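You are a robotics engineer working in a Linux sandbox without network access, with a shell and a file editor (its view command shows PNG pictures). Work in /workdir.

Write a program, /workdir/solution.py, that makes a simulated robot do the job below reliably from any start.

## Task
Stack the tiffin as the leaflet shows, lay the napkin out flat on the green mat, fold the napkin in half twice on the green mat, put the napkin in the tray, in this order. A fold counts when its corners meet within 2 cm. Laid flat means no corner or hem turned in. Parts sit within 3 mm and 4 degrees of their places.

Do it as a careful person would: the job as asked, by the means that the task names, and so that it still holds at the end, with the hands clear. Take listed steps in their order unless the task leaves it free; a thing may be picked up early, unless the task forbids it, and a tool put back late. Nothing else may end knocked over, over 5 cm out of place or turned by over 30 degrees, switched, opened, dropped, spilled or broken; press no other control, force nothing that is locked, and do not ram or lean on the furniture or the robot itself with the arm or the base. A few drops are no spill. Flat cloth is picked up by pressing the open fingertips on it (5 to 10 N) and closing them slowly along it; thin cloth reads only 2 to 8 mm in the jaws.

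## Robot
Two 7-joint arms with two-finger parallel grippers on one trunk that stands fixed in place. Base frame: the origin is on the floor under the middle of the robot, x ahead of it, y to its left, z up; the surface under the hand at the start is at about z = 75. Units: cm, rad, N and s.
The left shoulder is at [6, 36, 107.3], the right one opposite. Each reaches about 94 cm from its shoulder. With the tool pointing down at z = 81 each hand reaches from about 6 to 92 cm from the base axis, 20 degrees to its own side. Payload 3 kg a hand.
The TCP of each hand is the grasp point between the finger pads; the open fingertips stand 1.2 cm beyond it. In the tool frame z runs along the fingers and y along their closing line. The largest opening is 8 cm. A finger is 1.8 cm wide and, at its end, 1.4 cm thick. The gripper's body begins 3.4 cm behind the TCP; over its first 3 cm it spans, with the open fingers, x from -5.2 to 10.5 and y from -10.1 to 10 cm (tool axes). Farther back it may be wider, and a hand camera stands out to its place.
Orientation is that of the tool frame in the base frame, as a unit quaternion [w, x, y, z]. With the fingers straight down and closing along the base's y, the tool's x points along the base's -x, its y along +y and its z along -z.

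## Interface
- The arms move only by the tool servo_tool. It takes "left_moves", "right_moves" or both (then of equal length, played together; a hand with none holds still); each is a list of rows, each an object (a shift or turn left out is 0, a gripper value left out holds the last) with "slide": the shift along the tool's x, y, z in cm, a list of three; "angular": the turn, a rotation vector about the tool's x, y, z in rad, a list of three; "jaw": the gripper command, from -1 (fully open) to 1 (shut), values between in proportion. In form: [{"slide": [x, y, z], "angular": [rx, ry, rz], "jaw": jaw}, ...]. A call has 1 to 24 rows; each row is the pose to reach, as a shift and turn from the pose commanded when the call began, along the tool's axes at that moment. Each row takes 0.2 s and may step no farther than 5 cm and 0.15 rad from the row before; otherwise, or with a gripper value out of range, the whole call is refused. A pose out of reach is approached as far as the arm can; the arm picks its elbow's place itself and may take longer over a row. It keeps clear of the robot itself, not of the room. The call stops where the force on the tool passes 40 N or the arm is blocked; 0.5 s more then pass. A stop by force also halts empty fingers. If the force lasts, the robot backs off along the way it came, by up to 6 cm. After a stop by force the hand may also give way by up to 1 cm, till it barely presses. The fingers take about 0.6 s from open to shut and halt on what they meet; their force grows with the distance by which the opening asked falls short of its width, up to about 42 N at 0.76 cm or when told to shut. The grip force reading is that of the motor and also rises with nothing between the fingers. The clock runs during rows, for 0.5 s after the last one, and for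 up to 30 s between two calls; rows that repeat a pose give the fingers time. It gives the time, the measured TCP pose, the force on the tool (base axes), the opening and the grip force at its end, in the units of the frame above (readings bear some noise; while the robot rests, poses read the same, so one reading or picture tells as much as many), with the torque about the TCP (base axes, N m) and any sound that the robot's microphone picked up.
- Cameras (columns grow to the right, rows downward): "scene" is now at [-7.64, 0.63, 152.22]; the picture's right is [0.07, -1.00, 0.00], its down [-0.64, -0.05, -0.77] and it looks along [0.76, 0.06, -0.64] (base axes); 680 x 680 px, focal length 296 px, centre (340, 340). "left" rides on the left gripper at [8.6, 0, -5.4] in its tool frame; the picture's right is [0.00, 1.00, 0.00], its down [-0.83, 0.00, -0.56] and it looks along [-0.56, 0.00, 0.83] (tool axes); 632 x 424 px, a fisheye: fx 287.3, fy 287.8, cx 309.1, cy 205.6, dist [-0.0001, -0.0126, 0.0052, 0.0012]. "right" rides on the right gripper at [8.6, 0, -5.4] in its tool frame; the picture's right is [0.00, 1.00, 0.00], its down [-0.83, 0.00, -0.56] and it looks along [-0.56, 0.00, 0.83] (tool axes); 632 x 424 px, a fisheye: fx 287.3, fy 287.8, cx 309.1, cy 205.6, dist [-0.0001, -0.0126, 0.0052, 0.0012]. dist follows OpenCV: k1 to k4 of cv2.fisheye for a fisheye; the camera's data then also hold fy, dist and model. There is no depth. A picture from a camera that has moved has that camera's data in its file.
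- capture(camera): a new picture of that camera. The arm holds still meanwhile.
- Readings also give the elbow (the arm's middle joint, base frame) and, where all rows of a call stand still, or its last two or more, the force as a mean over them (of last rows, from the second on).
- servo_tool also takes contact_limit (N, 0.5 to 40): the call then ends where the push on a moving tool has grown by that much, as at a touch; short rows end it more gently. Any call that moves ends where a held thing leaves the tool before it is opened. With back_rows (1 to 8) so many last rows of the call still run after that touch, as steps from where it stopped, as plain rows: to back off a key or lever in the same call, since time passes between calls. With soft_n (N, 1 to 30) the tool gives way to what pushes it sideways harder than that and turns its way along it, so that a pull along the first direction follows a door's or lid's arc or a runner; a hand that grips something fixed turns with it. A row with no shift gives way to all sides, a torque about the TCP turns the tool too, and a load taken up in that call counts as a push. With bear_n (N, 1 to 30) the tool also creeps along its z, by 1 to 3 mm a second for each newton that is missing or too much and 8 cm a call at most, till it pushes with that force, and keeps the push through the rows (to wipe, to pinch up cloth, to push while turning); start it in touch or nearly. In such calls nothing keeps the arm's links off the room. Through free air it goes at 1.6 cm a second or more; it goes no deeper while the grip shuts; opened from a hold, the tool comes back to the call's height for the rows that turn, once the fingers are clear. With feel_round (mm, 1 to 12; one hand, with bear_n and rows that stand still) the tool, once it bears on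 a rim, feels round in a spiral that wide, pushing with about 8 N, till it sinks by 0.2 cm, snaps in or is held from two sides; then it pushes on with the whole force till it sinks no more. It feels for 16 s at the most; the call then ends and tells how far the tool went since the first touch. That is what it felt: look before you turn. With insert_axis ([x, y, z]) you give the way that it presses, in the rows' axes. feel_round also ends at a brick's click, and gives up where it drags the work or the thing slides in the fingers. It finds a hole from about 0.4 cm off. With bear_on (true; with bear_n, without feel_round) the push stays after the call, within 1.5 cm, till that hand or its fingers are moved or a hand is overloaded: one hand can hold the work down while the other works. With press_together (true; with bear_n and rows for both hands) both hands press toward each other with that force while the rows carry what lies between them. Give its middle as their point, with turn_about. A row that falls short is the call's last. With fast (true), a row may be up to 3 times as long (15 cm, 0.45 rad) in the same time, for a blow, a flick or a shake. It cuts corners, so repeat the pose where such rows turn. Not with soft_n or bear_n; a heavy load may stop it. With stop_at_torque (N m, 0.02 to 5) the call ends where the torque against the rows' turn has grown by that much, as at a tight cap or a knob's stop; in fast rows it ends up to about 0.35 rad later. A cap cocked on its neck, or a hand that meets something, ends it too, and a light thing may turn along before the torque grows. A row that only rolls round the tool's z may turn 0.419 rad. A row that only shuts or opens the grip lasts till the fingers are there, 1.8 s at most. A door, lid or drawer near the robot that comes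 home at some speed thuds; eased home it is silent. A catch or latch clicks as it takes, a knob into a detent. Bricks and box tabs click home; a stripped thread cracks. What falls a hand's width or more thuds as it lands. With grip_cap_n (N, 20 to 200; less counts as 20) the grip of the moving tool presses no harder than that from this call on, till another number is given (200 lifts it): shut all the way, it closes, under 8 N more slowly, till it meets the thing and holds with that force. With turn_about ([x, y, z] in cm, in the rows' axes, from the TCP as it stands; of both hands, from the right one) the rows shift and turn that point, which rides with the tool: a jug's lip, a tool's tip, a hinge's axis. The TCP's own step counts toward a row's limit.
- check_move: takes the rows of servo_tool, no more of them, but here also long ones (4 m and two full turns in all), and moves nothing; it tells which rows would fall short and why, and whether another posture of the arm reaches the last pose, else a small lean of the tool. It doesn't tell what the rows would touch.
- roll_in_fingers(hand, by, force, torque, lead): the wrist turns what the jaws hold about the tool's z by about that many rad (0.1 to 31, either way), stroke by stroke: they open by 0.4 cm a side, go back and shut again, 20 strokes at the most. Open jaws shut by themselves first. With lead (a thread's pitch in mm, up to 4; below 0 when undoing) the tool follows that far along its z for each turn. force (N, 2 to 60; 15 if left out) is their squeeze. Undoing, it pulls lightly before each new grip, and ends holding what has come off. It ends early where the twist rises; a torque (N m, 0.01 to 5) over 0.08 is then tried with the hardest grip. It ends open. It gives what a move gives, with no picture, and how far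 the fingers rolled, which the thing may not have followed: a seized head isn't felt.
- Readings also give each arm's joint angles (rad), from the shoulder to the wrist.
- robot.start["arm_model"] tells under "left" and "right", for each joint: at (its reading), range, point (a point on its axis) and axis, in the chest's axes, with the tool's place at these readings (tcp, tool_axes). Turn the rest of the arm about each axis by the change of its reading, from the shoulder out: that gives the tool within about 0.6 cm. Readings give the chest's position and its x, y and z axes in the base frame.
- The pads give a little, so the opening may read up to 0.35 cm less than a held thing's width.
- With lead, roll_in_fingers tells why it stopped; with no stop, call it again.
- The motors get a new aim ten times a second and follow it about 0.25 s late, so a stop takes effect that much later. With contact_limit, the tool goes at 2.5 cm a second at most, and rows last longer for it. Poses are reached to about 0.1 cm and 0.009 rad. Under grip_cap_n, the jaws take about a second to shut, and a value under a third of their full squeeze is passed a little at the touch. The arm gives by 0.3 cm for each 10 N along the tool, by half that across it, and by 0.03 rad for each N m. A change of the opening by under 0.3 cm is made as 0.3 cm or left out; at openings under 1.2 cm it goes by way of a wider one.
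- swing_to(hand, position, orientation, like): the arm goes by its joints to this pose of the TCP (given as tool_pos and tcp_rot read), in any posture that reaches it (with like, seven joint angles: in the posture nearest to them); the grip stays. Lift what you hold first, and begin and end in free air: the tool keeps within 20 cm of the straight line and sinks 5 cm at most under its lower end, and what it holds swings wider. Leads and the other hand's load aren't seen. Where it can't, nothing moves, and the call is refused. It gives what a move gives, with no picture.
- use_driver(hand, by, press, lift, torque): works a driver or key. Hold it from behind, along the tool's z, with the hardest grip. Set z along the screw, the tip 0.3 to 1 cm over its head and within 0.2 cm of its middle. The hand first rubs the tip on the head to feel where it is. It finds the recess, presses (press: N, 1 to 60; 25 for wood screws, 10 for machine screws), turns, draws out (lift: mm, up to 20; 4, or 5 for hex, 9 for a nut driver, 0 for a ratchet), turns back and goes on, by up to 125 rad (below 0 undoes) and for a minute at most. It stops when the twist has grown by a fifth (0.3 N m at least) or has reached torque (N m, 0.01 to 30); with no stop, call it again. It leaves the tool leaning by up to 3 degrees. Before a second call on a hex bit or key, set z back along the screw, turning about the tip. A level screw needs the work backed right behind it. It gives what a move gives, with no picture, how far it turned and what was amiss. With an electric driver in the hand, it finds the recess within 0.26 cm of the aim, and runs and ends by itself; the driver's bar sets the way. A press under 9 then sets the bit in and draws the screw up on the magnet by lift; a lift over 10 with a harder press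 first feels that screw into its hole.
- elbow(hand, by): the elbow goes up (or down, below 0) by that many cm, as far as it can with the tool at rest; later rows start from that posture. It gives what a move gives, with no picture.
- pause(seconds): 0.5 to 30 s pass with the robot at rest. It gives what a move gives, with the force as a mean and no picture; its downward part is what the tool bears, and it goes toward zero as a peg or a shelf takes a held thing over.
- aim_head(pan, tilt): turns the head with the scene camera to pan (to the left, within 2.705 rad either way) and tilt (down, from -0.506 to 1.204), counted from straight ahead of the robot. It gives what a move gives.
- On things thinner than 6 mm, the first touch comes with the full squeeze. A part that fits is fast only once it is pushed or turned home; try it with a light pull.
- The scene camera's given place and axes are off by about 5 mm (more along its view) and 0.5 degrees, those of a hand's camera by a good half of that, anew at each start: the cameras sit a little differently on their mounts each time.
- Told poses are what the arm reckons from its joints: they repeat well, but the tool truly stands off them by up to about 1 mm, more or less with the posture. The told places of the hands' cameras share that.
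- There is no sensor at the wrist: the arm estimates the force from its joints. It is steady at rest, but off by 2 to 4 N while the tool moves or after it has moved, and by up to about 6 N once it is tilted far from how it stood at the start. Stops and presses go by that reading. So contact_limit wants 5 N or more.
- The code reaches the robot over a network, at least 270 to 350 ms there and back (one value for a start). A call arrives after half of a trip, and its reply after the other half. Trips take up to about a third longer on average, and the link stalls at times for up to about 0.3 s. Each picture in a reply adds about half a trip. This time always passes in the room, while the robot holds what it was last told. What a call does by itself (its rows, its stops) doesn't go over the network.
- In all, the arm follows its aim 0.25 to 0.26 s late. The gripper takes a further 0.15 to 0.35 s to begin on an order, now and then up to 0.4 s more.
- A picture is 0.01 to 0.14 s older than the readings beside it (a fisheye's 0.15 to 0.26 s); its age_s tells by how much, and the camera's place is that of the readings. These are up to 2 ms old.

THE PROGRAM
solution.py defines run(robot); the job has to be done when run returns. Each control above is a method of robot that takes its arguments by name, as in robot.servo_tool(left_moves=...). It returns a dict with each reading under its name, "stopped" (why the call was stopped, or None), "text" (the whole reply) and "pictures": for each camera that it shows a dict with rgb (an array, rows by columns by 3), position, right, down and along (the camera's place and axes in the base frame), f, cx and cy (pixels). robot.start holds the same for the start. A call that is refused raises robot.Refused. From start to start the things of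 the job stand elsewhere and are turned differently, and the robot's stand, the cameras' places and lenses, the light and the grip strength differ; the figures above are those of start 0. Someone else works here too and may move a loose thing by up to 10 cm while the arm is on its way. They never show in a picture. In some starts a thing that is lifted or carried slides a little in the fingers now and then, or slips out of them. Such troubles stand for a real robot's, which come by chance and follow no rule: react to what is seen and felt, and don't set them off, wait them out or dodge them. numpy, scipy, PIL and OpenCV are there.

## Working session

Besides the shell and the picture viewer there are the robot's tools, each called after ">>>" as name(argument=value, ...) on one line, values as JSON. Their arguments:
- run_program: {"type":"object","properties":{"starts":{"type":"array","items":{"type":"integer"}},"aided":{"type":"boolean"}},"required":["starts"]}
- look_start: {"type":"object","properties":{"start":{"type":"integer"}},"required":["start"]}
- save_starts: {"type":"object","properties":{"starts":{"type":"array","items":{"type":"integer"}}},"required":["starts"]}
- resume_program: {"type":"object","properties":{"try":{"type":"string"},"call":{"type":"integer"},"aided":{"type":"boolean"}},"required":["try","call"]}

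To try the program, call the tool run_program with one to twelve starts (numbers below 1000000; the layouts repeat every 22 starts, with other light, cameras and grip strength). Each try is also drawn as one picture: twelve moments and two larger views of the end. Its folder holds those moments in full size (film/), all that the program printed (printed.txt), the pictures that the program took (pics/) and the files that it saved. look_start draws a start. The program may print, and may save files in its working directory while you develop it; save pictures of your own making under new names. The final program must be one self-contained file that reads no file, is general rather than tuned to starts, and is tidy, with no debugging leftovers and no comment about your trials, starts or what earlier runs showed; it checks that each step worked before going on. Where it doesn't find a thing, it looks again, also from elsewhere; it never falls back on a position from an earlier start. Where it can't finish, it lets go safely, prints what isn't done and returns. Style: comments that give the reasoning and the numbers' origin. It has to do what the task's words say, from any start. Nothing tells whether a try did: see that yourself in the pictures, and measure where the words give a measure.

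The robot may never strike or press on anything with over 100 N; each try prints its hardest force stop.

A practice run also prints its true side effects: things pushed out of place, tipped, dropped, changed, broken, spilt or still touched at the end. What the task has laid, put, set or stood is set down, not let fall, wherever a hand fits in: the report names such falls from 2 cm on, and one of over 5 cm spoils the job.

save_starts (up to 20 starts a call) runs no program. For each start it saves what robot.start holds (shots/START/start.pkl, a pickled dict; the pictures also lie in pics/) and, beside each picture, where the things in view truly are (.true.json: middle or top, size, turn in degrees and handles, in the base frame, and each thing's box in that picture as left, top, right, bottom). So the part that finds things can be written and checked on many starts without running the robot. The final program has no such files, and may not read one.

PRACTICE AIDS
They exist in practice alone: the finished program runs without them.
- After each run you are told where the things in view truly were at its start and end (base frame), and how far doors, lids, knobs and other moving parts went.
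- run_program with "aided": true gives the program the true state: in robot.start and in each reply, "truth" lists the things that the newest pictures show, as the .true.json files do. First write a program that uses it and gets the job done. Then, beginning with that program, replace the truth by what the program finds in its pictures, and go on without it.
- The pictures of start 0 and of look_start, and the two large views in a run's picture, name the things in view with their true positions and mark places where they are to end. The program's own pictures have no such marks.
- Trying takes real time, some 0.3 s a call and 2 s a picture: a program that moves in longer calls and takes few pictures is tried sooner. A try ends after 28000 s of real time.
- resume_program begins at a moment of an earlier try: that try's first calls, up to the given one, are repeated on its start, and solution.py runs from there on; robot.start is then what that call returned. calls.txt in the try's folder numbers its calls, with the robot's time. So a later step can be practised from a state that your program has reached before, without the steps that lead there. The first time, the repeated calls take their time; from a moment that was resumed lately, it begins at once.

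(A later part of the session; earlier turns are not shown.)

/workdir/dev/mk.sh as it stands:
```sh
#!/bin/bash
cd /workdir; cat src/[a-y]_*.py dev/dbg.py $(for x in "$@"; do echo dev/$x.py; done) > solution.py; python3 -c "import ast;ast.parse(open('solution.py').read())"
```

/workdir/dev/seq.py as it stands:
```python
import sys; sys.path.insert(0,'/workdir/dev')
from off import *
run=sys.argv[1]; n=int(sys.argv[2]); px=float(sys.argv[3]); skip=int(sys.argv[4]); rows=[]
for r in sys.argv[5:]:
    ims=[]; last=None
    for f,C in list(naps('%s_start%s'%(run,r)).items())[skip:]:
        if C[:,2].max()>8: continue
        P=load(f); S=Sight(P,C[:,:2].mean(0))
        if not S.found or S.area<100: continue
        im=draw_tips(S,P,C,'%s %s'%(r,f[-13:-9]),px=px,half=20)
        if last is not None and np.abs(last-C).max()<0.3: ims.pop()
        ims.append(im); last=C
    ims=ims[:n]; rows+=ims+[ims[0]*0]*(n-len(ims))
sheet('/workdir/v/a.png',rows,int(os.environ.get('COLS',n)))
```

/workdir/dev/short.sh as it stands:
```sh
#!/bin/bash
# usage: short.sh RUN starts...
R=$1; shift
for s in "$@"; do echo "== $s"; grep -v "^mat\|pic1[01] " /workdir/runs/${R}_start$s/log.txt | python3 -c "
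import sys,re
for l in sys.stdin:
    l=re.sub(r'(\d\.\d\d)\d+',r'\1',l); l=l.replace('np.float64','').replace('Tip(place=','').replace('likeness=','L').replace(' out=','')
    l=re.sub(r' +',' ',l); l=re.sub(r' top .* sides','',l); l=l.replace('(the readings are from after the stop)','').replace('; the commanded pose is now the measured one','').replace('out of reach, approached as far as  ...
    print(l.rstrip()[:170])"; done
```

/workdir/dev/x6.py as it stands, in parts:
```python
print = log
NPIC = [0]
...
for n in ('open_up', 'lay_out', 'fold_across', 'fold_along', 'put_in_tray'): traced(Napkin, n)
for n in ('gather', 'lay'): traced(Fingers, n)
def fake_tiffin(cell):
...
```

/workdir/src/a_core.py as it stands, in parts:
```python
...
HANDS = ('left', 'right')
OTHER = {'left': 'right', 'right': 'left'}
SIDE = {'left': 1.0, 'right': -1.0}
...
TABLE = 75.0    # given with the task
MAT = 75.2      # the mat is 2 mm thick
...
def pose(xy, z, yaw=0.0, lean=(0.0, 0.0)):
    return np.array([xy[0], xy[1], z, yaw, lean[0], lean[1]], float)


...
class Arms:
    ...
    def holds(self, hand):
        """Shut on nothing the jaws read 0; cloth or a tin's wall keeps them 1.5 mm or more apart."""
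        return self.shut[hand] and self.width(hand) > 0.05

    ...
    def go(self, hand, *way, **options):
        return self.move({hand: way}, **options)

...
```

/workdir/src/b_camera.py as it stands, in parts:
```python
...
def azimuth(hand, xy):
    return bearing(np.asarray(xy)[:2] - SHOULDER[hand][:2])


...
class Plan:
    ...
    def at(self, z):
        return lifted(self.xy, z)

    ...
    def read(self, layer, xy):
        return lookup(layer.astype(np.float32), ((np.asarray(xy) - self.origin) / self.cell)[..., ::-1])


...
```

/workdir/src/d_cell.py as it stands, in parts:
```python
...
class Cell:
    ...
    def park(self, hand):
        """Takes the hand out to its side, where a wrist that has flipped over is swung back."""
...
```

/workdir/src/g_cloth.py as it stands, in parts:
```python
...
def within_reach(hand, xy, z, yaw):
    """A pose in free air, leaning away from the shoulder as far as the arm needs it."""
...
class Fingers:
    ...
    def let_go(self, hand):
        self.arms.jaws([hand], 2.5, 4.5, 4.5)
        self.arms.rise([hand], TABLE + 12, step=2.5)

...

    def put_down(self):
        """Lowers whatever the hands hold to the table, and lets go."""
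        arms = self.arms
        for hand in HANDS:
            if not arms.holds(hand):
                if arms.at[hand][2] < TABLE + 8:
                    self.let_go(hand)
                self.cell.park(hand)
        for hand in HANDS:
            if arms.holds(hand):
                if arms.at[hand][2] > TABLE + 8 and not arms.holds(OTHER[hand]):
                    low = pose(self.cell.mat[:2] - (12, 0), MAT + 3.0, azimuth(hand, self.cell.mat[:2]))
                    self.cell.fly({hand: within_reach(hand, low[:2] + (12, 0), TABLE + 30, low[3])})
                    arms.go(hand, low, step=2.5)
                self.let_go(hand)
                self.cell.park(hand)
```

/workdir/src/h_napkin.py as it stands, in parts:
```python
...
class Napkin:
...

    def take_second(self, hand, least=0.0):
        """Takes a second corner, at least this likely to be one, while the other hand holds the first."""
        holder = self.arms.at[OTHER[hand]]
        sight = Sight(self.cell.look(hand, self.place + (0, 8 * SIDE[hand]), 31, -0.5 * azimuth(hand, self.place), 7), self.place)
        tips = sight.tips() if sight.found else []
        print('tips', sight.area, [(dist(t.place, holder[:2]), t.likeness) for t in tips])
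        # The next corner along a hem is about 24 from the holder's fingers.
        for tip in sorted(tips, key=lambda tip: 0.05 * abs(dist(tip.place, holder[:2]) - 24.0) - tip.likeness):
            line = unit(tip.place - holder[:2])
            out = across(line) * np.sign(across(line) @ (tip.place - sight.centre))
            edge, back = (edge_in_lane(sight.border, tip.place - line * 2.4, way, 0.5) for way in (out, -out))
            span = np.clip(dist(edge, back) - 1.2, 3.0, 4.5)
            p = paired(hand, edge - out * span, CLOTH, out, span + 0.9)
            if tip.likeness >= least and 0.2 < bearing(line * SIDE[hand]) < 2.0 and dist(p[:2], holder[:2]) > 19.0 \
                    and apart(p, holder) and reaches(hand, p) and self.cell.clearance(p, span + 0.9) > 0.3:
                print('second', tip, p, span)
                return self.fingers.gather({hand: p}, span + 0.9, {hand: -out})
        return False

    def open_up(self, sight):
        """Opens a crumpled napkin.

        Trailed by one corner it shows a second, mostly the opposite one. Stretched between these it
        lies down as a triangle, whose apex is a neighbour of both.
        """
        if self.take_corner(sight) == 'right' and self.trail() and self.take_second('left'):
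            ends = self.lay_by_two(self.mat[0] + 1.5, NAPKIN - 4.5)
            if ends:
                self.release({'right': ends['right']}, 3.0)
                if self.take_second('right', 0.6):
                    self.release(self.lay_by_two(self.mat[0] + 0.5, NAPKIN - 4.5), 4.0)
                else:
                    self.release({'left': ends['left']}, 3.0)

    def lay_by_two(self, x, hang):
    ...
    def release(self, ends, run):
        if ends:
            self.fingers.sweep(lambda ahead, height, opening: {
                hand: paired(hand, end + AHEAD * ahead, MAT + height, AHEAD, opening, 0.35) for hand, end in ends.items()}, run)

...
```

```bash
cd /workdir; python3 - <<'E'
s=open('src/h_napkin.py').read()
s=s.replace("def take_second(self, hand, least=0.0):","def take_second(self, hand, least=-1.0):")
s=s.replace("self.place + (0, 8 * SIDE[hand]), 31,","self.place + ((0, 8) if hand == 'left' else (-2, -13)), 31,")
s=s.replace("""                else:
                    self.release({'left': ends['left']}, 3.0)""","""                elif not self.arms.holds('right'):
                    self.fingers.put_down(['right'])
                    self.release({'left': ends['left']}, 3.0)""")
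open('src/h_napkin.py','w').write(s)
s=open('src/g_cloth.py').read()
a=s.index("    def put_down(self):")
s=s[:a]+'''    def put_down(self, hands=HANDS):
        """Lowers whatever the hands hold to the mat, lets go and takes them out of the way."""
        arms = self.arms
        for hand in sorted(hands, key=arms.holds):
            if arms.holds(hand) and arms.at[hand][2] > TABLE + 8 and not arms.holds(OTHER[hand]) or \\
                    arms.holds(hand) and hand == 'left' and arms.at[hand][1] > self.cell.mat[1] + 12:
                low = pose(self.cell.mat[:2] - (12, 0), MAT + 3.0, azimuth(hand, self.cell.mat[:2]))
                arms.go(hand, within_reach(hand, arms.at[hand][:2], TABLE + 40, arms.at[hand][3]),
                        within_reach(hand, low[:2] + (12, 0), TABLE + 40, low[3]), low, step=3.0)
            if arms.holds(hand) or arms.at[hand][2] < TABLE + 8:
                self.let_go(hand)
            self.cell.park(hand)
'''
open('src/g_cloth.py','w').write(s)
E
python3 dev/mock.py v 2>&1 | cut -c1-200 | sed 's/np.float64//g'
```

```text
tip right Tip(place=array([ 82.92, -24.13]), out=array([-0.73,  0.68]), likeness=(0.02927674022452614))
tips 244.421875 [(0.7989638843545719, 0.0), (22.499689619954626, (0.05217930148356608)), (26.93361096584528, (-0.012621079290818678)), (16.081879253374336, 0.0)]
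second Tip(place=array([65.87,  5.44]), out=array([0.56, 0.83]), likeness=(-0.012621079290818678)) [64.28  3.6  76.55  0.68  0.    0.  ] 4.5
tight 24.732709057810254 25.06191474169711 0 0
tips 238.4765625 [(20.235453498805832, (0.9178172824809423)), (27.34656144911999, 0.0), (1.5560630426278774, 0.0)]
tip right Tip(place=array([52.05, -0.5 ]), out=array([-1.  , -0.03]), likeness=(0.9097887163793403))
tips 619.46875 [(0.9744059625543274, (0.8607975727039415)), (22.855233659864542, (0.8699070683210821)), (36.23150889438508, (0.7332324046631521)), (28.08989266939887, np.
second Tip(place=array([50.41, 16.05]), out=array([-0.55,  0.84]), likeness=(0.9249474681400731)) [51.7  13.35 76.55  1.37 -0.    0.  ] 4.5
tight 26.07873329633485 26.40550552164028 0 0
tips 670.2109375 [(32.16410507732277, (0.9184467451264946)), (28.58602206411639, (0.9369224994461094)), (11.666574113203783, 0.0), (0.6035792332970402, (0.870370971604898
second Tip(place=array([ 71.61, -15.81]), out=array([ 0.55, -0.84]), likeness=(0.9369224994461094)) [ 70.57 -13.53  76.55   1.71   0.     0.  ] 4.5
tight 26.407649611530818 26.734226919573494 0 0
square 647.4453125 1.0 0.13855904515342843 [0.12 1.17 3.22 3.11] 52.776243017436
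iron 32 3.224460104341588 [74.8  -4.25] [ 1.   -0.05]
iron 37 3.2130324082216504 [74.8   5.25] [1.   0.02]
iron 41 3.1144373884656598 [74.92 13.5 ] [ 0.99 -0.12]
square 731.890625 1.0 0.10713411060362077 [0.17 0.18 0.22 0.23] 6.059220735439482
square 731.890625 1.0 0.10713411060362077 [0.17 0.18 0.22 0.23] 6.059220735439482
strip [ 64.42  15.    64.42 -12.    77.92 -12.    77.92  15.  ] [27.  13.5 27.  13.5] [0.18 0.12 0.12 0.12] 0.12499999999987566
fold_along ('left', array([0., 0., 0., 0., 0., 0.]))
quarter [ 64.5    1.45  64.5  -12.05  77.75 -12.05  77.75   1.45] [13.5  13.25 13.5  13.25] [0.18 0.18 0.18 0.18] 0.12499999999988631
laid [ 50.   -23.77  50.   -37.27  63.62 -37.27  63.62 -23.77] [13.5  13.62 13.5  13.62] [0.12 0.12 0.12 0.18] 0.12499999999987566
2.5 done True t 466
   no iron (array([67.77, -1.  ]), array([0., 1.]))
-7.5 done True t 440
12.5 done True t 487
    ('open_up', 'right', 'stretch') (71.03, array([ 86.13, -17.42,  76.28,   0.76,   0.14,   0.14]))
22.5 done True t 492
```

```bash
cd /workdir; sed -i "s/for n in ('gather', 'lay'): traced(Fingers, n)/for n in ('gather', 'lay'): traced(Fingers, n)/" dev/x6.py; sed -i "s/^print = log/print = log\nVARIANT = 0/" dev/x6.py; dev/mk.sh x6 x7
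```

```text
(no output)
```

>>> run_program(starts=[0,1,2,3,4,5,6,7,8,9,19,20], aided=true)

```text
start 0: the program ran to its end; ended at 319 s after 107 calls; force stops 0; side effects: none; picture: runs/052_start0/film.png
truly, at the start (base frame, cm): rice tin middle [54.9, 39.4, 77.3], turned -90.0 degrees; dal tin middle [72.2, 27.0, 77.3], turned -91.0 degrees; stew tin middle [66.4, 43.2, 77.3], turned -89.0 degrees; tiffin lid middle [85.0, 38.6, 76.7], turned -87.0 degrees; napkin middle [84.3, -33.9, 76.7], its own corners [[83.0, -24.0, 75.3], [88.5, -30.8, 75.1], [91.6, -40.3, 75.1], [76.8, -33.1, 75.1]], 26% lying open; green mat top [66.5, 2.5, 75.2], turned 90.0 degrees; tray top [56.5, -30.0, 75.5], turned -106.0 degrees; tiffin carrier middle [58.7, 27.0, 82.0], turned -90.0 degrees; tray middle [56.5, -30.0, 76.4], turned -106.0 degrees; spice scoop middle [59.0, 58.0, 75.5], turned -20.0 degrees; salt cup middle [58.0, 66.5, 77.0], turned -90.0 degrees
truly, at the end (base frame, cm): rice tin middle [54.9, 39.4, 77.3], turned -90.0 degrees; dal tin middle [72.2, 27.0, 77.3], turned -91.0 degrees; stew tin middle [66.4, 43.2, 77.3], turned -89.0 degrees; tiffin lid middle [85.0, 38.6, 76.7], turned -87.0 degrees; napkin middle [64.2, -2.6, 75.7], its own corners [[69.4, 15.3, 75.4], [52.7, -3.6, 75.3], [70.0, -20.0, 75.1], [53.6, -1.1, 76.2]], 46% lying open; green mat top [66.5, 2.5, 75.2], turned 90.0 degrees; tray top [56.5, -30.0, 75.5], turned -106.0 degrees; tiffin carrier middle [58.7, 27.0, 82.0], turned -90.0 degrees; tiffin leaflet middle [93.7, 4.5, 88.3], turned -90.0 degrees; tray middle [56.5, -30.0, 76.4], turned -106.0 degrees; salt cup middle [58.0, 66.5, 77.0], turned -90.0 degrees; spice scoop middle [59.0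, 58.0, 75.5], turned -20.0 degrees; turmeric cup middle [58.0, 75.5, 77.0], turned -90.0 degrees

start 1: the program ran to its end; ended at 362 s after 127 calls; force stops 0; side effects: none; picture: runs/052_start1/film.png
truly, at the start (base frame, cm): rice tin middle [45.2, 27.4, 77.3], turned -92.0 degrees; dal tin middle [71.8, 16.8, 77.3], turned -92.0 degrees; stew tin middle [69.9, 31.5, 77.3], turned -76.0 degrees; tiffin lid middle [84.2, 28.3, 76.7], turned -78.0 degrees; napkin middle [84.4, -43.9, 76.7], its own corners [[83.0, -34.0, 75.3], [88.5, -40.8, 75.1], [91.6, -50.3, 75.1], [76.8, -43.1, 75.1]], 26% lying open; green mat top [66.6, -7.5, 75.2], turned 90.0 degrees; tray top [60.5, -39.4, 75.5], turned -93.0 degrees; tiffin carrier middle [58.7, 17.0, 82.0], turned -90.0 degrees; tray middle [60.5, -39.4, 76.4], turned -93.0 degrees; tiffin leaflet middle [93.7, -5.5, 88.3], turned -90.0 degrees; spice scoop middle [59.0, 48.0, 75.5], turned -20.0 degrees
truly, at the end (base frame, cm): rice tin middle [45.2, 27.4, 77.3], turned -92.0 degrees; dal tin middle [71.8, 16.8, 77.3], turned -92.0 degrees; stew tin middle [69.9, 31.5, 77.3], turned -76.0 degrees; tiffin lid middle [84.2, 28.3, 76.7], turned -78.0 degrees; napkin middle [67.8, -8.8, 75.8], its own corners [[74.5, -23.6, 75.3], [58.2, -10.7, 75.3], [71.3, 8.6, 75.3], [58.5, -6.0, 76.5]], 42% lying open; green mat top [66.6, -7.5, 75.2], turned 90.0 degrees; tray top [60.5, -39.4, 75.5], turned -93.0 degrees; tiffin leaflet middle [93.7, -5.5, 88.3], turned -90.0 degrees; tiffin carrier middle [58.7, 17.0, 82.0], turned -90.0 degrees; turmeric cup middle [58.0, 65.5, 77.0], turned -90.0 degrees; tray middle [60.5, -39.4, 76.4], turned -93.0 degrees; salt cup middle [58.0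, 56.5, 77.0], turned -90.0 degrees; spice scoop middle [59.0, 48.0, 75.5], turned -20.0 degrees

start 2: the program ran to its end; ended at 344 s after 119 calls; force stops 0; side effects: none; picture: runs/052_start2/film.png
truly, at the start (base frame, cm): rice tin middle [56.4, 43.0, 77.3], turned -68.0 degrees; dal tin middle [72.5, 27.0, 77.3], turned -90.0 degrees; stew tin middle [70.7, 41.3, 77.3], turned -95.0 degrees; tiffin lid middle [84.5, 35.0, 76.7], turned -77.0 degrees; napkin middle [84.3, -33.9, 76.7], its own corners [[83.0, -24.0, 75.3], [88.5, -30.8, 75.1], [91.6, -40.3, 75.1], [76.8, -33.1, 75.1]], 26% lying open; green mat top [66.5, 2.5, 75.2], turned 90.0 degrees; tray top [59.4, -30.8, 75.5], turned -108.0 degrees; tray middle [59.4, -30.8, 76.4], turned -108.0 degrees; tiffin carrier middle [58.7, 27.0, 82.0], turned -90.0 degrees
truly, at the end (base frame, cm): rice tin middle [56.4, 43.0, 77.3], turned -68.0 degrees; dal tin middle [72.5, 27.0, 77.3], turned -90.0 degrees; stew tin middle [70.7, 41.3, 77.3], turned -95.0 degrees; tiffin lid middle [84.5, 35.0, 76.7], turned -77.0 degrees; napkin middle [62.3, -1.7, 75.9], its own corners [[50.1, -2.4, 75.2], [70.6, -13.7, 76.5], [51.7, 3.1, 75.6], [68.3, 15.1, 75.3]], 48% lying open; green mat top [66.5, 2.5, 75.2], turned 90.0 degrees; tray top [59.4, -30.8, 75.5], turned -108.0 degrees; tiffin carrier middle [58.7, 27.0, 82.0], turned -90.0 degrees; tiffin leaflet middle [93.7, 4.5, 88.3], turned -90.0 degrees; salt cup middle [58.0, 66.5, 77.0], turned -90.0 degrees; tray middle [59.4, -30.8, 76.4], turned -108.0 degrees; spice scoop middle [59.0, 58.0, 75.5], turned -20.0 degrees; turmeric cup middle [58.0, 75.5, 77.0], turned -90.0 degrees

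start 3: the program ran to its end; ended at 363 s after 129 calls; force stops 0; side effects: none; picture: runs/052_start3/film.png
truly, at the start (base frame, cm): rice tin middle [53.2, 43.3, 77.3], turned -68.0 degrees; dal tin middle [71.3, 28.1, 77.3], turned -91.0 degrees; stew tin middle [69.2, 44.3, 77.3], turned -98.0 degrees; tiffin lid middle [86.0, 34.3, 76.7], turned -83.0 degrees; napkin middle [84.3, -33.9, 76.7], its own corners [[83.0, -24.0, 75.3], [88.5, -30.8, 75.1], [91.6, -40.3, 75.1], [76.8, -33.1, 75.1]], 26% lying open; green mat top [66.5, 2.5, 75.2], turned 90.0 degrees; tray top [59.9, -28.2, 75.5], turned -92.0 degrees; tiffin carrier middle [58.7, 27.0, 82.0], turned -90.0 degrees; tray middle [59.9, -28.2, 76.4], turned -92.0 degrees; tiffin leaflet middle [93.7, 4.5, 88.3], turned -90.0 degrees; spice scoop middle [59.0, 58.0, 75.5], turned -20.0 degrees
truly, at the end (base frame, cm): rice tin middle [53.2, 43.3, 77.3], turned -68.0 degrees; dal tin middle [71.3, 28.1, 77.3], turned -91.0 degrees; stew tin middle [69.2, 44.3, 77.3], turned -98.0 degrees; tiffin lid middle [86.0, 34.3, 76.7], turned -83.0 degrees; napkin middle [64.2, 2.9, 75.5], its own corners [[49.7, -5.0, 75.2], [68.0, -11.7, 75.5], [61.6, 11.9, 76.5], [60.2, 18.4, 75.3]], 64% lying open; green mat top [66.5, 2.5, 75.2], turned 90.0 degrees; tray top [59.9, -28.2, 75.5], turned -92.0 degrees; tiffin carrier middle [58.7, 27.0, 82.0], turned -90.0 degrees; tiffin leaflet middle [93.7, 4.5, 88.3], turned -90.0 degrees; tray middle [59.9, -28.2, 76.4], turned -92.0 degrees; salt cup middle [58.0, 66.5, 77.0], turned -90.0 degrees; turmeric cup middle [58.0, 75.5, 77.0], turned -90.0 degrees; spice scoop middle [59.0, 58.0, 75.5], turned -20.0 degrees

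start 4: the program ran to its end; ended at 303 s after 99 calls; force stops 0; side effects: none; picture: runs/052_start4/film.png
truly, at the start (base frame, cm): rice tin middle [56.5, 44.5, 77.3], turned -115.0 degrees; dal tin middle [72.5, 27.0, 77.3], turned -90.0 degrees; stew tin middle [70.0, 43.8, 77.3], turned -79.0 degrees; tiffin lid middle [85.9, 33.6, 76.7], turned -106.0 degrees; napkin middle [84.3, -33.9, 76.7], its own corners [[83.0, -24.0, 75.3], [88.5, -30.8, 75.1], [91.6, -40.3, 75.1], [76.8, -33.1, 75.1]], 26% lying open; green mat top [66.5, 2.5, 75.2], turned 90.0 degrees; tray top [54.6, -29.9, 75.5], turned -96.0 degrees; tiffin carrier middle [58.7, 27.0, 82.0], turned -90.0 degrees; tray middle [54.6, -29.9, 76.4], turned -96.0 degrees; spice scoop middle [59.0, 58.0, 75.5], turned -20.0 degrees; tiffin leaflet middle [92.6, 3.3, 88.3], turned -91.0 degrees
truly, at the end (base frame, cm): rice tin middle [56.5, 44.5, 77.3], turned -115.0 degrees; dal tin middle [72.5, 27.0, 77.3], turned -90.0 degrees; stew tin middle [70.0, 43.8, 77.3], turned -79.0 degrees; tiffin lid middle [85.9, 33.6, 76.7], turned -106.0 degrees; napkin middle [48.4, -8.9, 76.7], its own corners [[50.3, -3.4, 77.3], [42.0, -8.0, 75.1], [57.3, -1.2, 75.6], [48.1, -6.9, 75.7]], 19% lying open; green mat top [66.5, 2.5, 75.2], turned 90.0 degrees; tray top [54.6, -29.9, 75.5], turned -96.0 degrees; tray middle [54.6, -29.9, 76.4], turned -96.0 degrees; salt cup middle [58.0, 66.5, 77.0], turned -90.0 degrees; spice scoop middle [59.0, 58.0, 75.5], turned -20.0 degrees; turmeric cup middle [58.0, 75.5, 77.0], turned -90.0 degrees; tiffin carrier middle [58.7, 27.0, 82.0], turned -90.0 degrees

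start 5: the program ran to its end; ended at 320 s after 110 calls; force stops 0; side effects: none; picture: runs/052_start5/film.png
truly, at the start (base frame, cm): rice tin middle [52.0, 44.4, 77.3], turned -82.0 degrees; dal tin middle [71.5, 28.4, 77.3], turned -91.0 degrees; stew tin middle [71.7, 40.2, 77.3], turned -88.0 degrees; tiffin lid middle [84.1, 31.9, 76.7], turned -94.0 degrees; napkin middle [84.3, -33.9, 76.7], its own corners [[83.0, -24.0, 75.3], [88.5, -30.8, 75.1], [91.6, -40.3, 75.1], [76.8, -33.1, 75.1]], 26% lying open; green mat top [66.5, 2.5, 75.2], turned 90.0 degrees; tray top [60.7, -29.5, 75.5], turned -99.0 degrees; tiffin carrier middle [58.7, 27.0, 82.0], turned -90.0 degrees; tray middle [60.7, -29.5, 76.4], turned -99.0 degrees; tiffin leaflet middle [92.6, 3.9, 88.3], turned -90.0 degrees
truly, at the end (base frame, cm): rice tin middle [52.0, 44.4, 77.3], turned -82.0 degrees; dal tin middle [71.5, 28.4, 77.3], turned -91.0 degrees; stew tin middle [71.7, 40.2, 77.3], turned -88.0 degrees; tiffin lid middle [84.1, 31.9, 76.7], turned -94.0 degrees; napkin middle [69.1, 5.9, 76.0], its own corners [[72.1, -9.8, 75.4], [58.1, 8.1, 76.4], [72.0, 21.7, 75.3], [63.1, 9.6, 75.6]], 39% lying open; green mat top [66.5, 2.5, 75.2], turned 90.0 degrees; tray top [60.7, -29.5, 75.5], turned -99.0 degrees; tiffin leaflet middle [92.6, 3.9, 88.3], turned -90.0 degrees; tiffin carrier middle [58.7, 27.0, 82.0], turned -90.0 degrees; salt cup middle [58.0, 66.5, 77.0], turned -90.0 degrees; spice scoop middle [59.0, 58.0, 75.5], turned -20.0 degrees; turmeric cup middle [58.0, 75.5, 77.0], turned -90.0 degrees; tray middle [60.7, -29.5, 76.4], turned -99.0 degrees

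start 6: the program ran to its end; ended at 358 s after 123 calls; force stops 0; side effects: none; picture: runs/052_start6/film.png
truly, at the start (base frame, cm): rice tin middle [54.4, 50.8, 77.3], turned -113.0 degrees; dal tin middle [72.5, 37.0, 77.3], turned -90.0 degrees; stew tin middle [68.7, 54.4, 77.3], turned -95.0 degrees; tiffin lid middle [86.0, 46.8, 76.7], turned -118.0 degrees; napkin middle [84.3, -23.9, 76.7], its own corners [[83.0, -14.0, 75.3], [88.5, -20.8, 75.1], [91.6, -30.3, 75.1], [76.8, -23.1, 75.1]], 26% lying open; green mat top [66.5, 12.5, 75.2], turned 90.0 degrees; tray top [58.6, -17.7, 75.5], turned -87.0 degrees; tiffin carrier middle [58.7, 37.0, 82.0], turned -90.0 degrees; tray middle [58.6, -17.7, 76.4], turned -87.0 degrees
truly, at the end (base frame, cm): rice tin middle [54.4, 50.8, 77.3], turned -113.0 degrees; dal tin middle [72.5, 37.0, 77.3], turned -90.0 degrees; stew tin middle [68.7, 54.4, 77.3], turned -95.0 degrees; tiffin lid middle [86.0, 46.8, 76.7], turned -118.0 degrees; napkin middle [66.2, 14.8, 76.1], its own corners [[58.4, 19.5, 75.4], [70.5, 0.2, 75.3], [70.7, 23.3, 75.7], [59.8, 26.3, 76.1]], 40% lying open; green mat top [66.5, 12.5, 75.2], turned 90.0 degrees; tray top [58.6, -17.7, 75.5], turned -87.0 degrees; tiffin carrier middle [58.7, 37.0, 82.0], turned -90.0 degrees; tiffin leaflet middle [92.9, 15.8, 88.3], turned -88.0 degrees; tray middle [58.6, -17.7, 76.4], turned -87.0 degrees

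start 7: the program ran to its end; ended at 313 s after 111 calls; force stops 0; side effects: none; picture: runs/052_start7/film.png
truly, at the start (base frame, cm): rice tin middle [54.2, 51.7, 77.3], turned -97.0 degrees; dal tin middle [72.5, 37.0, 77.3], turned -90.0 degrees; stew tin middle [68.6, 53.9, 77.3], turned -72.0 degrees; tiffin lid middle [84.0, 49.1, 76.7], turned -97.0 degrees; napkin middle [84.3, -23.9, 76.7], its own corners [[83.0, -14.0, 75.3], [88.5, -20.8, 75.1], [91.6, -30.3, 75.1], [76.8, -23.1, 75.1]], 26% lying open; green mat top [66.5, 12.5, 75.2], turned 90.0 degrees; tray top [52.4, -21.6, 75.5], turned -118.0 degrees; tiffin carrier middle [58.7, 37.0, 82.0], turned -90.0 degrees; tray middle [52.4, -21.6, 76.4], turned -118.0 degrees; spice scoop middle [59.0, 68.0, 75.5], turned -20.0 degrees
truly, at the end (base frame, cm): rice tin middle [54.2, 51.7, 77.3], turned -97.0 degrees; dal tin middle [72.5, 37.0, 77.3], turned -90.0 degrees; stew tin middle [68.6, 53.9, 77.3], turned -72.0 degrees; tiffin lid middle [84.0, 49.1, 76.7], turned -97.0 degrees; napkin middle [67.7, 13.7, 75.9], its own corners [[67.2, -4.7, 76.9], [63.5, 20.6, 76.4], [61.6, 27.8, 75.3], [64.1, 15.7, 76.0]], 30% lying open; green mat top [66.5, 12.5, 75.2], turned 90.0 degrees; tray top [52.4, -21.6, 75.5], turned -118.0 degrees; tiffin carrier middle [58.7, 37.0, 82.0], turned -90.0 degrees; tiffin leaflet middle [92.8, 15.9, 88.3], turned -89.0 degrees; tray middle [52.4, -21.6, 76.4], turned -118.0 degrees

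start 8: the program ran to its end; ended at 301 s after 104 calls; force stops 0; side effects: none; picture: runs/052_start8/film.png
truly, at the start (base frame, cm): rice tin middle [56.4, 41.8, 77.3], turned -64.0 degrees; dal tin middle [71.3, 27.9, 77.3], turned -89.0 degrees; stew tin middle [71.3, 40.2, 77.3], turned -90.0 degrees; tiffin lid middle [85.7, 38.0, 76.7], turned -92.0 degrees; napkin middle [84.3, -33.9, 76.7], its own corners [[83.0, -24.0, 75.3], [88.5, -30.8, 75.1], [91.6, -40.3, 75.1], [76.8, -33.1, 75.1]], 26% lying open; green mat top [66.5, 2.5, 75.2], turned 90.0 degrees; tray top [61.4, -33.6, 75.5], turned -87.0 degrees; tiffin carrier middle [58.7, 27.0, 82.0], turned -90.0 degrees; tray middle [61.4, -33.6, 76.4], turned -87.0 degrees; spice scoop middle [59.0, 58.0, 75.5], turned -20.0 degrees; salt cup middle [58.0, 66.5, 77.0], turned -90.0 degrees
truly, at the end (base frame, cm): rice tin middle [56.4, 41.8, 77.3], turned -64.0 degrees; dal tin middle [71.3, 27.9, 77.3], turned -89.0 degrees; stew tin middle [71.3, 40.2, 77.3], turned -90.0 degrees; tiffin lid middle [85.7, 38.0, 76.7], turned -92.0 degrees; napkin middle [56.0, -2.0, 76.1], its own corners [[44.0, -15.4, 77.1], [65.0, -0.4, 75.7], [68.7, 6.3, 75.3], [55.2, 5.2, 75.3]], 42% lying open; green mat top [66.5, 2.5, 75.2], turned 90.0 degrees; tray top [61.4, -33.6, 75.5], turned -87.0 degrees; tiffin carrier middle [58.7, 27.0, 82.0], turned -90.0 degrees; tray middle [61.4, -33.6, 76.4], turned -87.0 degrees; salt cup middle [58.0, 66.5, 77.0], turned -90.0 degrees; tiffin leaflet middle [93.7, 4.5, 88.3], turned -90.0 degrees; spice scoop middle [59.0, 58.0, 75.5], turned -20.0 degrees

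start 9: the program ran to its end; ended at 326 s after 111 calls; force stops 0; side effects: none; picture: runs/052_start9/film.png
truly, at the start (base frame, cm): rice tin middle [54.0, 51.2, 77.3], turned -81.0 degrees; dal tin middle [71.9, 36.9, 77.3], turned -95.0 degrees; stew tin middle [67.6, 55.0, 77.3], turned -85.0 degrees; tiffin lid middle [86.3, 44.0, 76.7], turned -101.0 degrees; napkin middle [84.3, -23.9, 76.7], its own corners [[83.0, -14.0, 75.3], [88.5, -20.8, 75.1], [91.6, -30.3, 75.1], [76.8, -23.1, 75.1]], 26% lying open; green mat top [66.5, 12.5, 75.2], turned 90.0 degrees; tray top [60.3, -21.1, 75.5], turned -99.0 degrees; tiffin carrier middle [58.7, 37.0, 82.0], turned -90.0 degrees; tray middle [60.3, -21.1, 76.4], turned -99.0 degrees
truly, at the end (base frame, cm): rice tin middle [54.0, 51.2, 77.3], turned -81.0 degrees; dal tin middle [71.9, 36.9, 77.3], turned -95.0 degrees; stew tin middle [67.6, 55.0, 77.3], turned -85.0 degrees; tiffin lid middle [86.3, 44.0, 76.7], turned -101.0 degrees; napkin middle [64.4, 7.8, 75.7], its own corners [[55.0, 6.0, 76.7], [71.7, 25.3, 75.5], [50.2, 9.1, 75.6], [69.7, -0.6, 75.7]], 47% lying open; green mat top [66.5, 12.5, 75.2], turned 90.0 degrees; tray top [60.3, -21.1, 75.5], turned -99.0 degrees; tiffin carrier middle [58.7, 37.0, 82.0], turned -90.0 degrees; tiffin leaflet middle [93.7, 14.5, 88.3], turned -90.0 degrees; tray middle [60.3, -21.1, 76.4], turned -99.0 degrees

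start 19: the program ran to its end; ended at 342 s after 125 calls; force stops 1, the hardest at 40 N; side effects: none; picture: runs/052_start19/film.png
truly, at the start (base frame, cm): rice tin middle [54.1, 61.7, 77.3], turned -89.0 degrees; dal tin middle [72.5, 47.0, 77.3], turned -90.0 degrees; stew tin middle [66.6, 62.6, 77.3], turned -98.0 degrees; tiffin lid middle [79.9, 61.8, 76.7], turned -96.0 degrees; napkin middle [84.3, -13.9, 76.7], its own corners [[83.0, -4.0, 75.3], [88.5, -10.8, 75.1], [91.6, -20.3, 75.1], [76.8, -13.1, 75.1]], 26% lying open; green mat top [66.5, 22.5, 75.2], turned 90.0 degrees; tray top [54.8, -12.6, 75.5], turned -121.0 degrees; tray middle [54.8, -12.6, 76.4], turned -121.0 degrees; spice scoop middle [59.0, 78.0, 75.5], turned -20.0 degrees; salt cup middle [58.0, 86.5, 77.0], turned -90.0 degrees
truly, at the end (base frame, cm): rice tin middle [54.1, 61.7, 77.3], turned -89.0 degrees; dal tin middle [72.5, 47.0, 77.3], turned -90.0 degrees; stew tin middle [66.6, 62.6, 77.3], turned -98.0 degrees; tiffin lid middle [79.9, 61.8, 76.7], turned -96.0 degrees; napkin middle [64.7, 18.6, 75.7], its own corners [[59.5, 25.7, 75.4], [70.1, 34.7, 76.4], [50.5, 16.5, 75.3], [68.1, 3.5, 76.2]], 51% lying open; green mat top [66.5, 22.5, 75.2], turned 90.0 degrees; tray top [54.8, -12.6, 75.5], turned -121.0 degrees; tiffin carrier middle [58.7, 47.0, 82.0], turned -90.0 degrees; tiffin leaflet middle [93.1, 24.2, 88.3], turned -88.0 degrees; tray middle [54.8, -12.6, 76.4], turned -121.0 degrees

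start 20: the program ran to its end; ended at 327 s after 113 calls; force stops 0; side effects: none; picture: runs/052_start20/film.png
truly, at the start (base frame, cm): rice tin middle [55.5, 53.0, 77.3], turned -81.0 degrees; dal tin middle [71.6, 37.5, 77.3], turned -81.0 degrees; stew tin middle [67.5, 53.1, 77.3], turned -89.0 degrees; tiffin lid middle [80.7, 50.7, 76.7], turned -109.0 degrees; napkin middle [84.3, -23.9, 76.7], its own corners [[83.0, -14.0, 75.3], [88.5, -20.9, 75.1], [91.6, -30.3, 75.1], [76.7, -23.1, 75.1]], 26% lying open; green mat top [66.5, 12.5, 75.2], turned 90.0 degrees; tray top [53.6, -18.1, 75.5], turned -93.0 degrees; tiffin carrier middle [58.7, 37.0, 82.0], turned -90.0 degrees; tray middle [53.6, -18.1, 76.4], turned -93.0 degrees
truly, at the end (base frame, cm): rice tin middle [55.5, 53.0, 77.3], turned -81.0 degrees; dal tin middle [71.6, 37.5, 77.3], turned -81.0 degrees; stew tin middle [67.5, 53.1, 77.3], turned -89.0 degrees; tiffin lid middle [80.7, 50.7, 76.7], turned -109.0 degrees; napkin middle [39.6, 1.5, 76.0], its own corners [[50.1, 1.0, 75.1], [41.3, 0.4, 76.4], [52.2, 3.8, 76.0], [36.1, 0.1, 78.5]], 27% lying open; green mat top [66.5, 12.5, 75.2], turned 90.0 degrees; tray top [53.6, -18.1, 75.5], turned -93.0 degrees; tray middle [53.6, -18.1, 76.4], turned -93.0 degrees
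```

```bash
cd /workdir; rm -f v/a.png; python3 dev/seq.py 052 8 4.7 0 0 1 2 3 4 5 6 7; for s in 0 2; do dev/short.sh 052 $s | grep -v "gather True\|lay True" | cut -c1-130; done
```

```text
== 0
 pic1 r t5 83.0,-24.0,0.1 88.5,-30.8,-0.1 91.6,-40.3,-0.1 76.8,-33.1,-0.1 open 0.26 [ 8.7 10. 16.5 11. ] max 18.4
 pic2 r t8 83.0,-24.0,0.1 88.5,-30.8,-0.1 91.6,-40.3,-0.1 76.8,-33.1,-0.1 open 0.26 [ 8.7 10. 16.5 11. ] max 18.4
> open_up
tip right ([ 83.04 -24.26] [-0.79 0.61] 0.77)
 pic3 l t39 47.2,-9.9,4.5 49.6,-1.6,0.0 63.5,4.7,0.1 56.4,-4.4,1.4 open 0.36 [ 9.7 15.3 11.6 11.2] max 22.3
tips 223.75 ((4.64 0.16) (11.95 0.58) (18.95 0.8) (24.44 0.93) (18.31 0.0) (2.66 0.39))
second ([63.21 4.72] [0.65 0.76] 0.93) [61.18 3.39 76.55 0.73 0. 0. ] 4.3
tight 22.13 27.53 (0.0 -3.8 -0.5) (1.0 1.3 0.3)
 pic4 r t89 69.6,-11.5,4.5 59.9,-5.9,3.2 67.5,14.8,3.2 51.8,-4.7,0.1 open 0.46 [11.3 22.1 25.2 19.6] max 26.4
tips 312.59 ((23.6 0.91) (29.17 0.0) (25.32 0.0) (2.64 0.0))
 pic5 r t111 69.7,-11.2,4.5 59.4,-6.6,3.3 69.6,15.1,0.9 51.8,-4.7,0.1 open 0.48 [11.3 24.1 26.6 19.5] max 26.6
> open_up
tip right ([52.05 -4.62] [-1. -0.08] 0.88)
 pic6 l t143 60.2,-7.3,0.1 69.8,6.5,0.8 61.6,2.8,1.2 45.0,-11.4,2.4 open 0.42 [16.8 9. 21.9 15.9] max 30.6
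tips 276.85 ((0.29 0.19) (10.4 0.25) (24.57 0.28) (30.69 0.85) (25.22 0.79))
second ([62.38 6.72] [-0.43 0.9 ] 0.79) [62.1 3.67 76.55 0.81 0. 0. ] 4.5
tight 23.26 28.3 (0.4 -2.8 -1.5) (0.1 1.3 0.5)
 pic7 r t193 57.2,3.6,0.3 64.2,18.2,0.1 54.1,-2.1,2.0 72.9,-11.9,0.7 open 0.42 [16.2 22.8 21.2 22.1] max 31.3
tips 272.53 ((18.83 0.0) (26.47 0.23) (1.06 0.0) (2.96 0.0) (6.58 0.58))
 pic8 r t216 57.4,4.1,0.4 66.1,19.0,0.1 54.1,-2.0,2.2 72.9,-11.9,0.7 open 0.49 [17.3 24.3 21.3 22.3] max 31.6
> open_up
tip right ([53.55 1.12] [-0.98 -0.19] 0.57)
 pic9 l t248 71.0,-2.4,0.1 62.4,-4.2,3.4 41.8,-12.6,4.1 64.3,-6.4,0.1 open 0.32 [ 9.4 22.3 23.7 7.8] max 31.2
tips 191.09 ((0.46 0.0) (21.57 0.0) (26.85 0.3) (20.7 0.15) (7.97 0.63))
second ([70.46 -3.02] [ 0.95 -0.32] 0.3) [67.87 -2.82 76.55 0.32 0. 0. ] 4.5
tight 24.87 29.95 (2.0 -0.8 -0.3) (0.6 1.4 0.7)
tips 295.33 ((21.95 0.0) (31.01 0.27) (31.53 0.19) (1.95 0.0))
GIVEUP time
== 2
 pic1 r t5 83.0,-24.0,0.1 88.5,-30.8,-0.1 91.6,-40.3,-0.1 76.8,-33.1,-0.1 open 0.26 [ 8.7 10. 16.5 11. ] max 18.4
 pic2 r t7 83.0,-24.0,0.1 88.5,-30.8,-0.1 91.6,-40.3,-0.1 76.8,-33.1,-0.1 open 0.26 [ 8.7 10. 16.5 11. ] max 18.4
> open_up
tip right ([ 82.8 -24.64] [-0.8 0.59] 0.79)
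 pic3 l t38 45.0,-11.4,3.7 56.6,-2.1,1.5 67.5,9.4,0.1 60.5,-0.5,0.1 open 0.44 [15. 15.9 12.1 19.3] max 30.9
tips 303.38 ((1.02 0.31) (4.39 0.0) (24.0 0.66) (30.43 0.95) (24.86 0.0))
second ([68.21 -5.99] [ 0.87 -0.49] 0.66) [65.7 -5.8 76.55 0.23 0. 0. ] 4.5
tight 21.88 24.16 (-0.1 -3.3 -2.1) (1.1 2.7 -0.3)
 pic4 r t83 72.9,-13.4,0.5 52.3,-9.0,0.5 56.9,18.2,0.1 62.0,8.2,0.1 open 0.6 [21.1 27.6 11.2 24.2] max 35.4
tips 388.23 ((26.54 0.91) (25.76 0.0) (3.16 0.0) (2.35 0.29) (11.98 0.0))
second ([52.28 -9.1 ] [-0.77 -0.64] 0.91) [53.51 -7.03 76.55 0.95 0. 0. ] 4.5
tight 24.07 29.52 (0.1 -5.3 -2.1) (0.3 4.7 -1.0)
 pic5 r t144 46.9,-3.6,-0.1 71.6,-14.5,0.4 59.9,9.3,0.6 62.2,14.2,0.1 open 0.58 [27. 26.5 5.4 23.5] max 30.2
> open_up
tip right ([47.05 -3.75] [-0.97 -0.25] 0.68)
 pic6 l t177 44.3,-11.8,2.0 57.7,-3.9,0.1 71.0,7.4,0.1 59.0,4.7,1.7 open 0.42 [15.7 17.5 12.4 22.1] max 32.9
tips 274.91 ((2.43 0.0) (1.78 0.0) (25.24 0.3) (31.71 0.93))
second ([70.61 7.33] [0.79 0.62] 0.93) [68.16 6.61 76.55 0.63 0. 0. ] 4.1
tight 29.33 29.99 (0.8 -1.6 -0.3) (0.1 0.6 -0.3)
 pic7 r t222 69.4,-14.1,1.5 51.8,-3.6,0.9 67.7,15.1,2.1 70.9,2.4,0.9 open 0.42 [20.5 24.6 13.2 16.6] max 29.3
tips 278.17 ((29.25 0.41) (25.59 0.19) (11.1 0.57) (2.53 0.0) (7.06 0.3) (22.55 0.8))
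 pic8 r t244 69.4,-14.1,1.5 51.9,-3.5,0.9 71.4,14.7,0.3 70.9,2.4,0.9 open 0.44 [20.5 26.7 12.3 16.6] max 28.9
> open_up
tip right ([52.05 -3.88] [-1. -0.07] 0.85)
 pic9 l t275 58.1,0.6,1.1 45.3,-11.2,3.5 63.1,3.8,0.7 75.0,-3.3,0.1 open 0.46 [17.6 23.4 13.9 17.4] max 30.9
tips 327.23 ((1.02 0.43) (28.06 0.31) (30.99 0.84) (23.54 0.0) (19.28 0.0))
second ([74.82 -3.38] [0.94 0.34] 0.84) [73.24 -7.47 76.68 0.27 0.15 0.04] 4.5
tight 28.5 29.99 (-0.2 -2.5 -1.2) (0.2 0.8 -0.2)
 !! 301.9 ['left hand OOR: row 4 (row 4: joint 3, 7 at its end (1 is at the shoulder); short by 0.3 cm and 0.01 rad)']
tips 317.12 ((23.59 0.49) (28.91 0.59) (26.85 0.47) (3.67 0.71) (1.67 0.0) (18.95 0.0))
GIVEUP time
```

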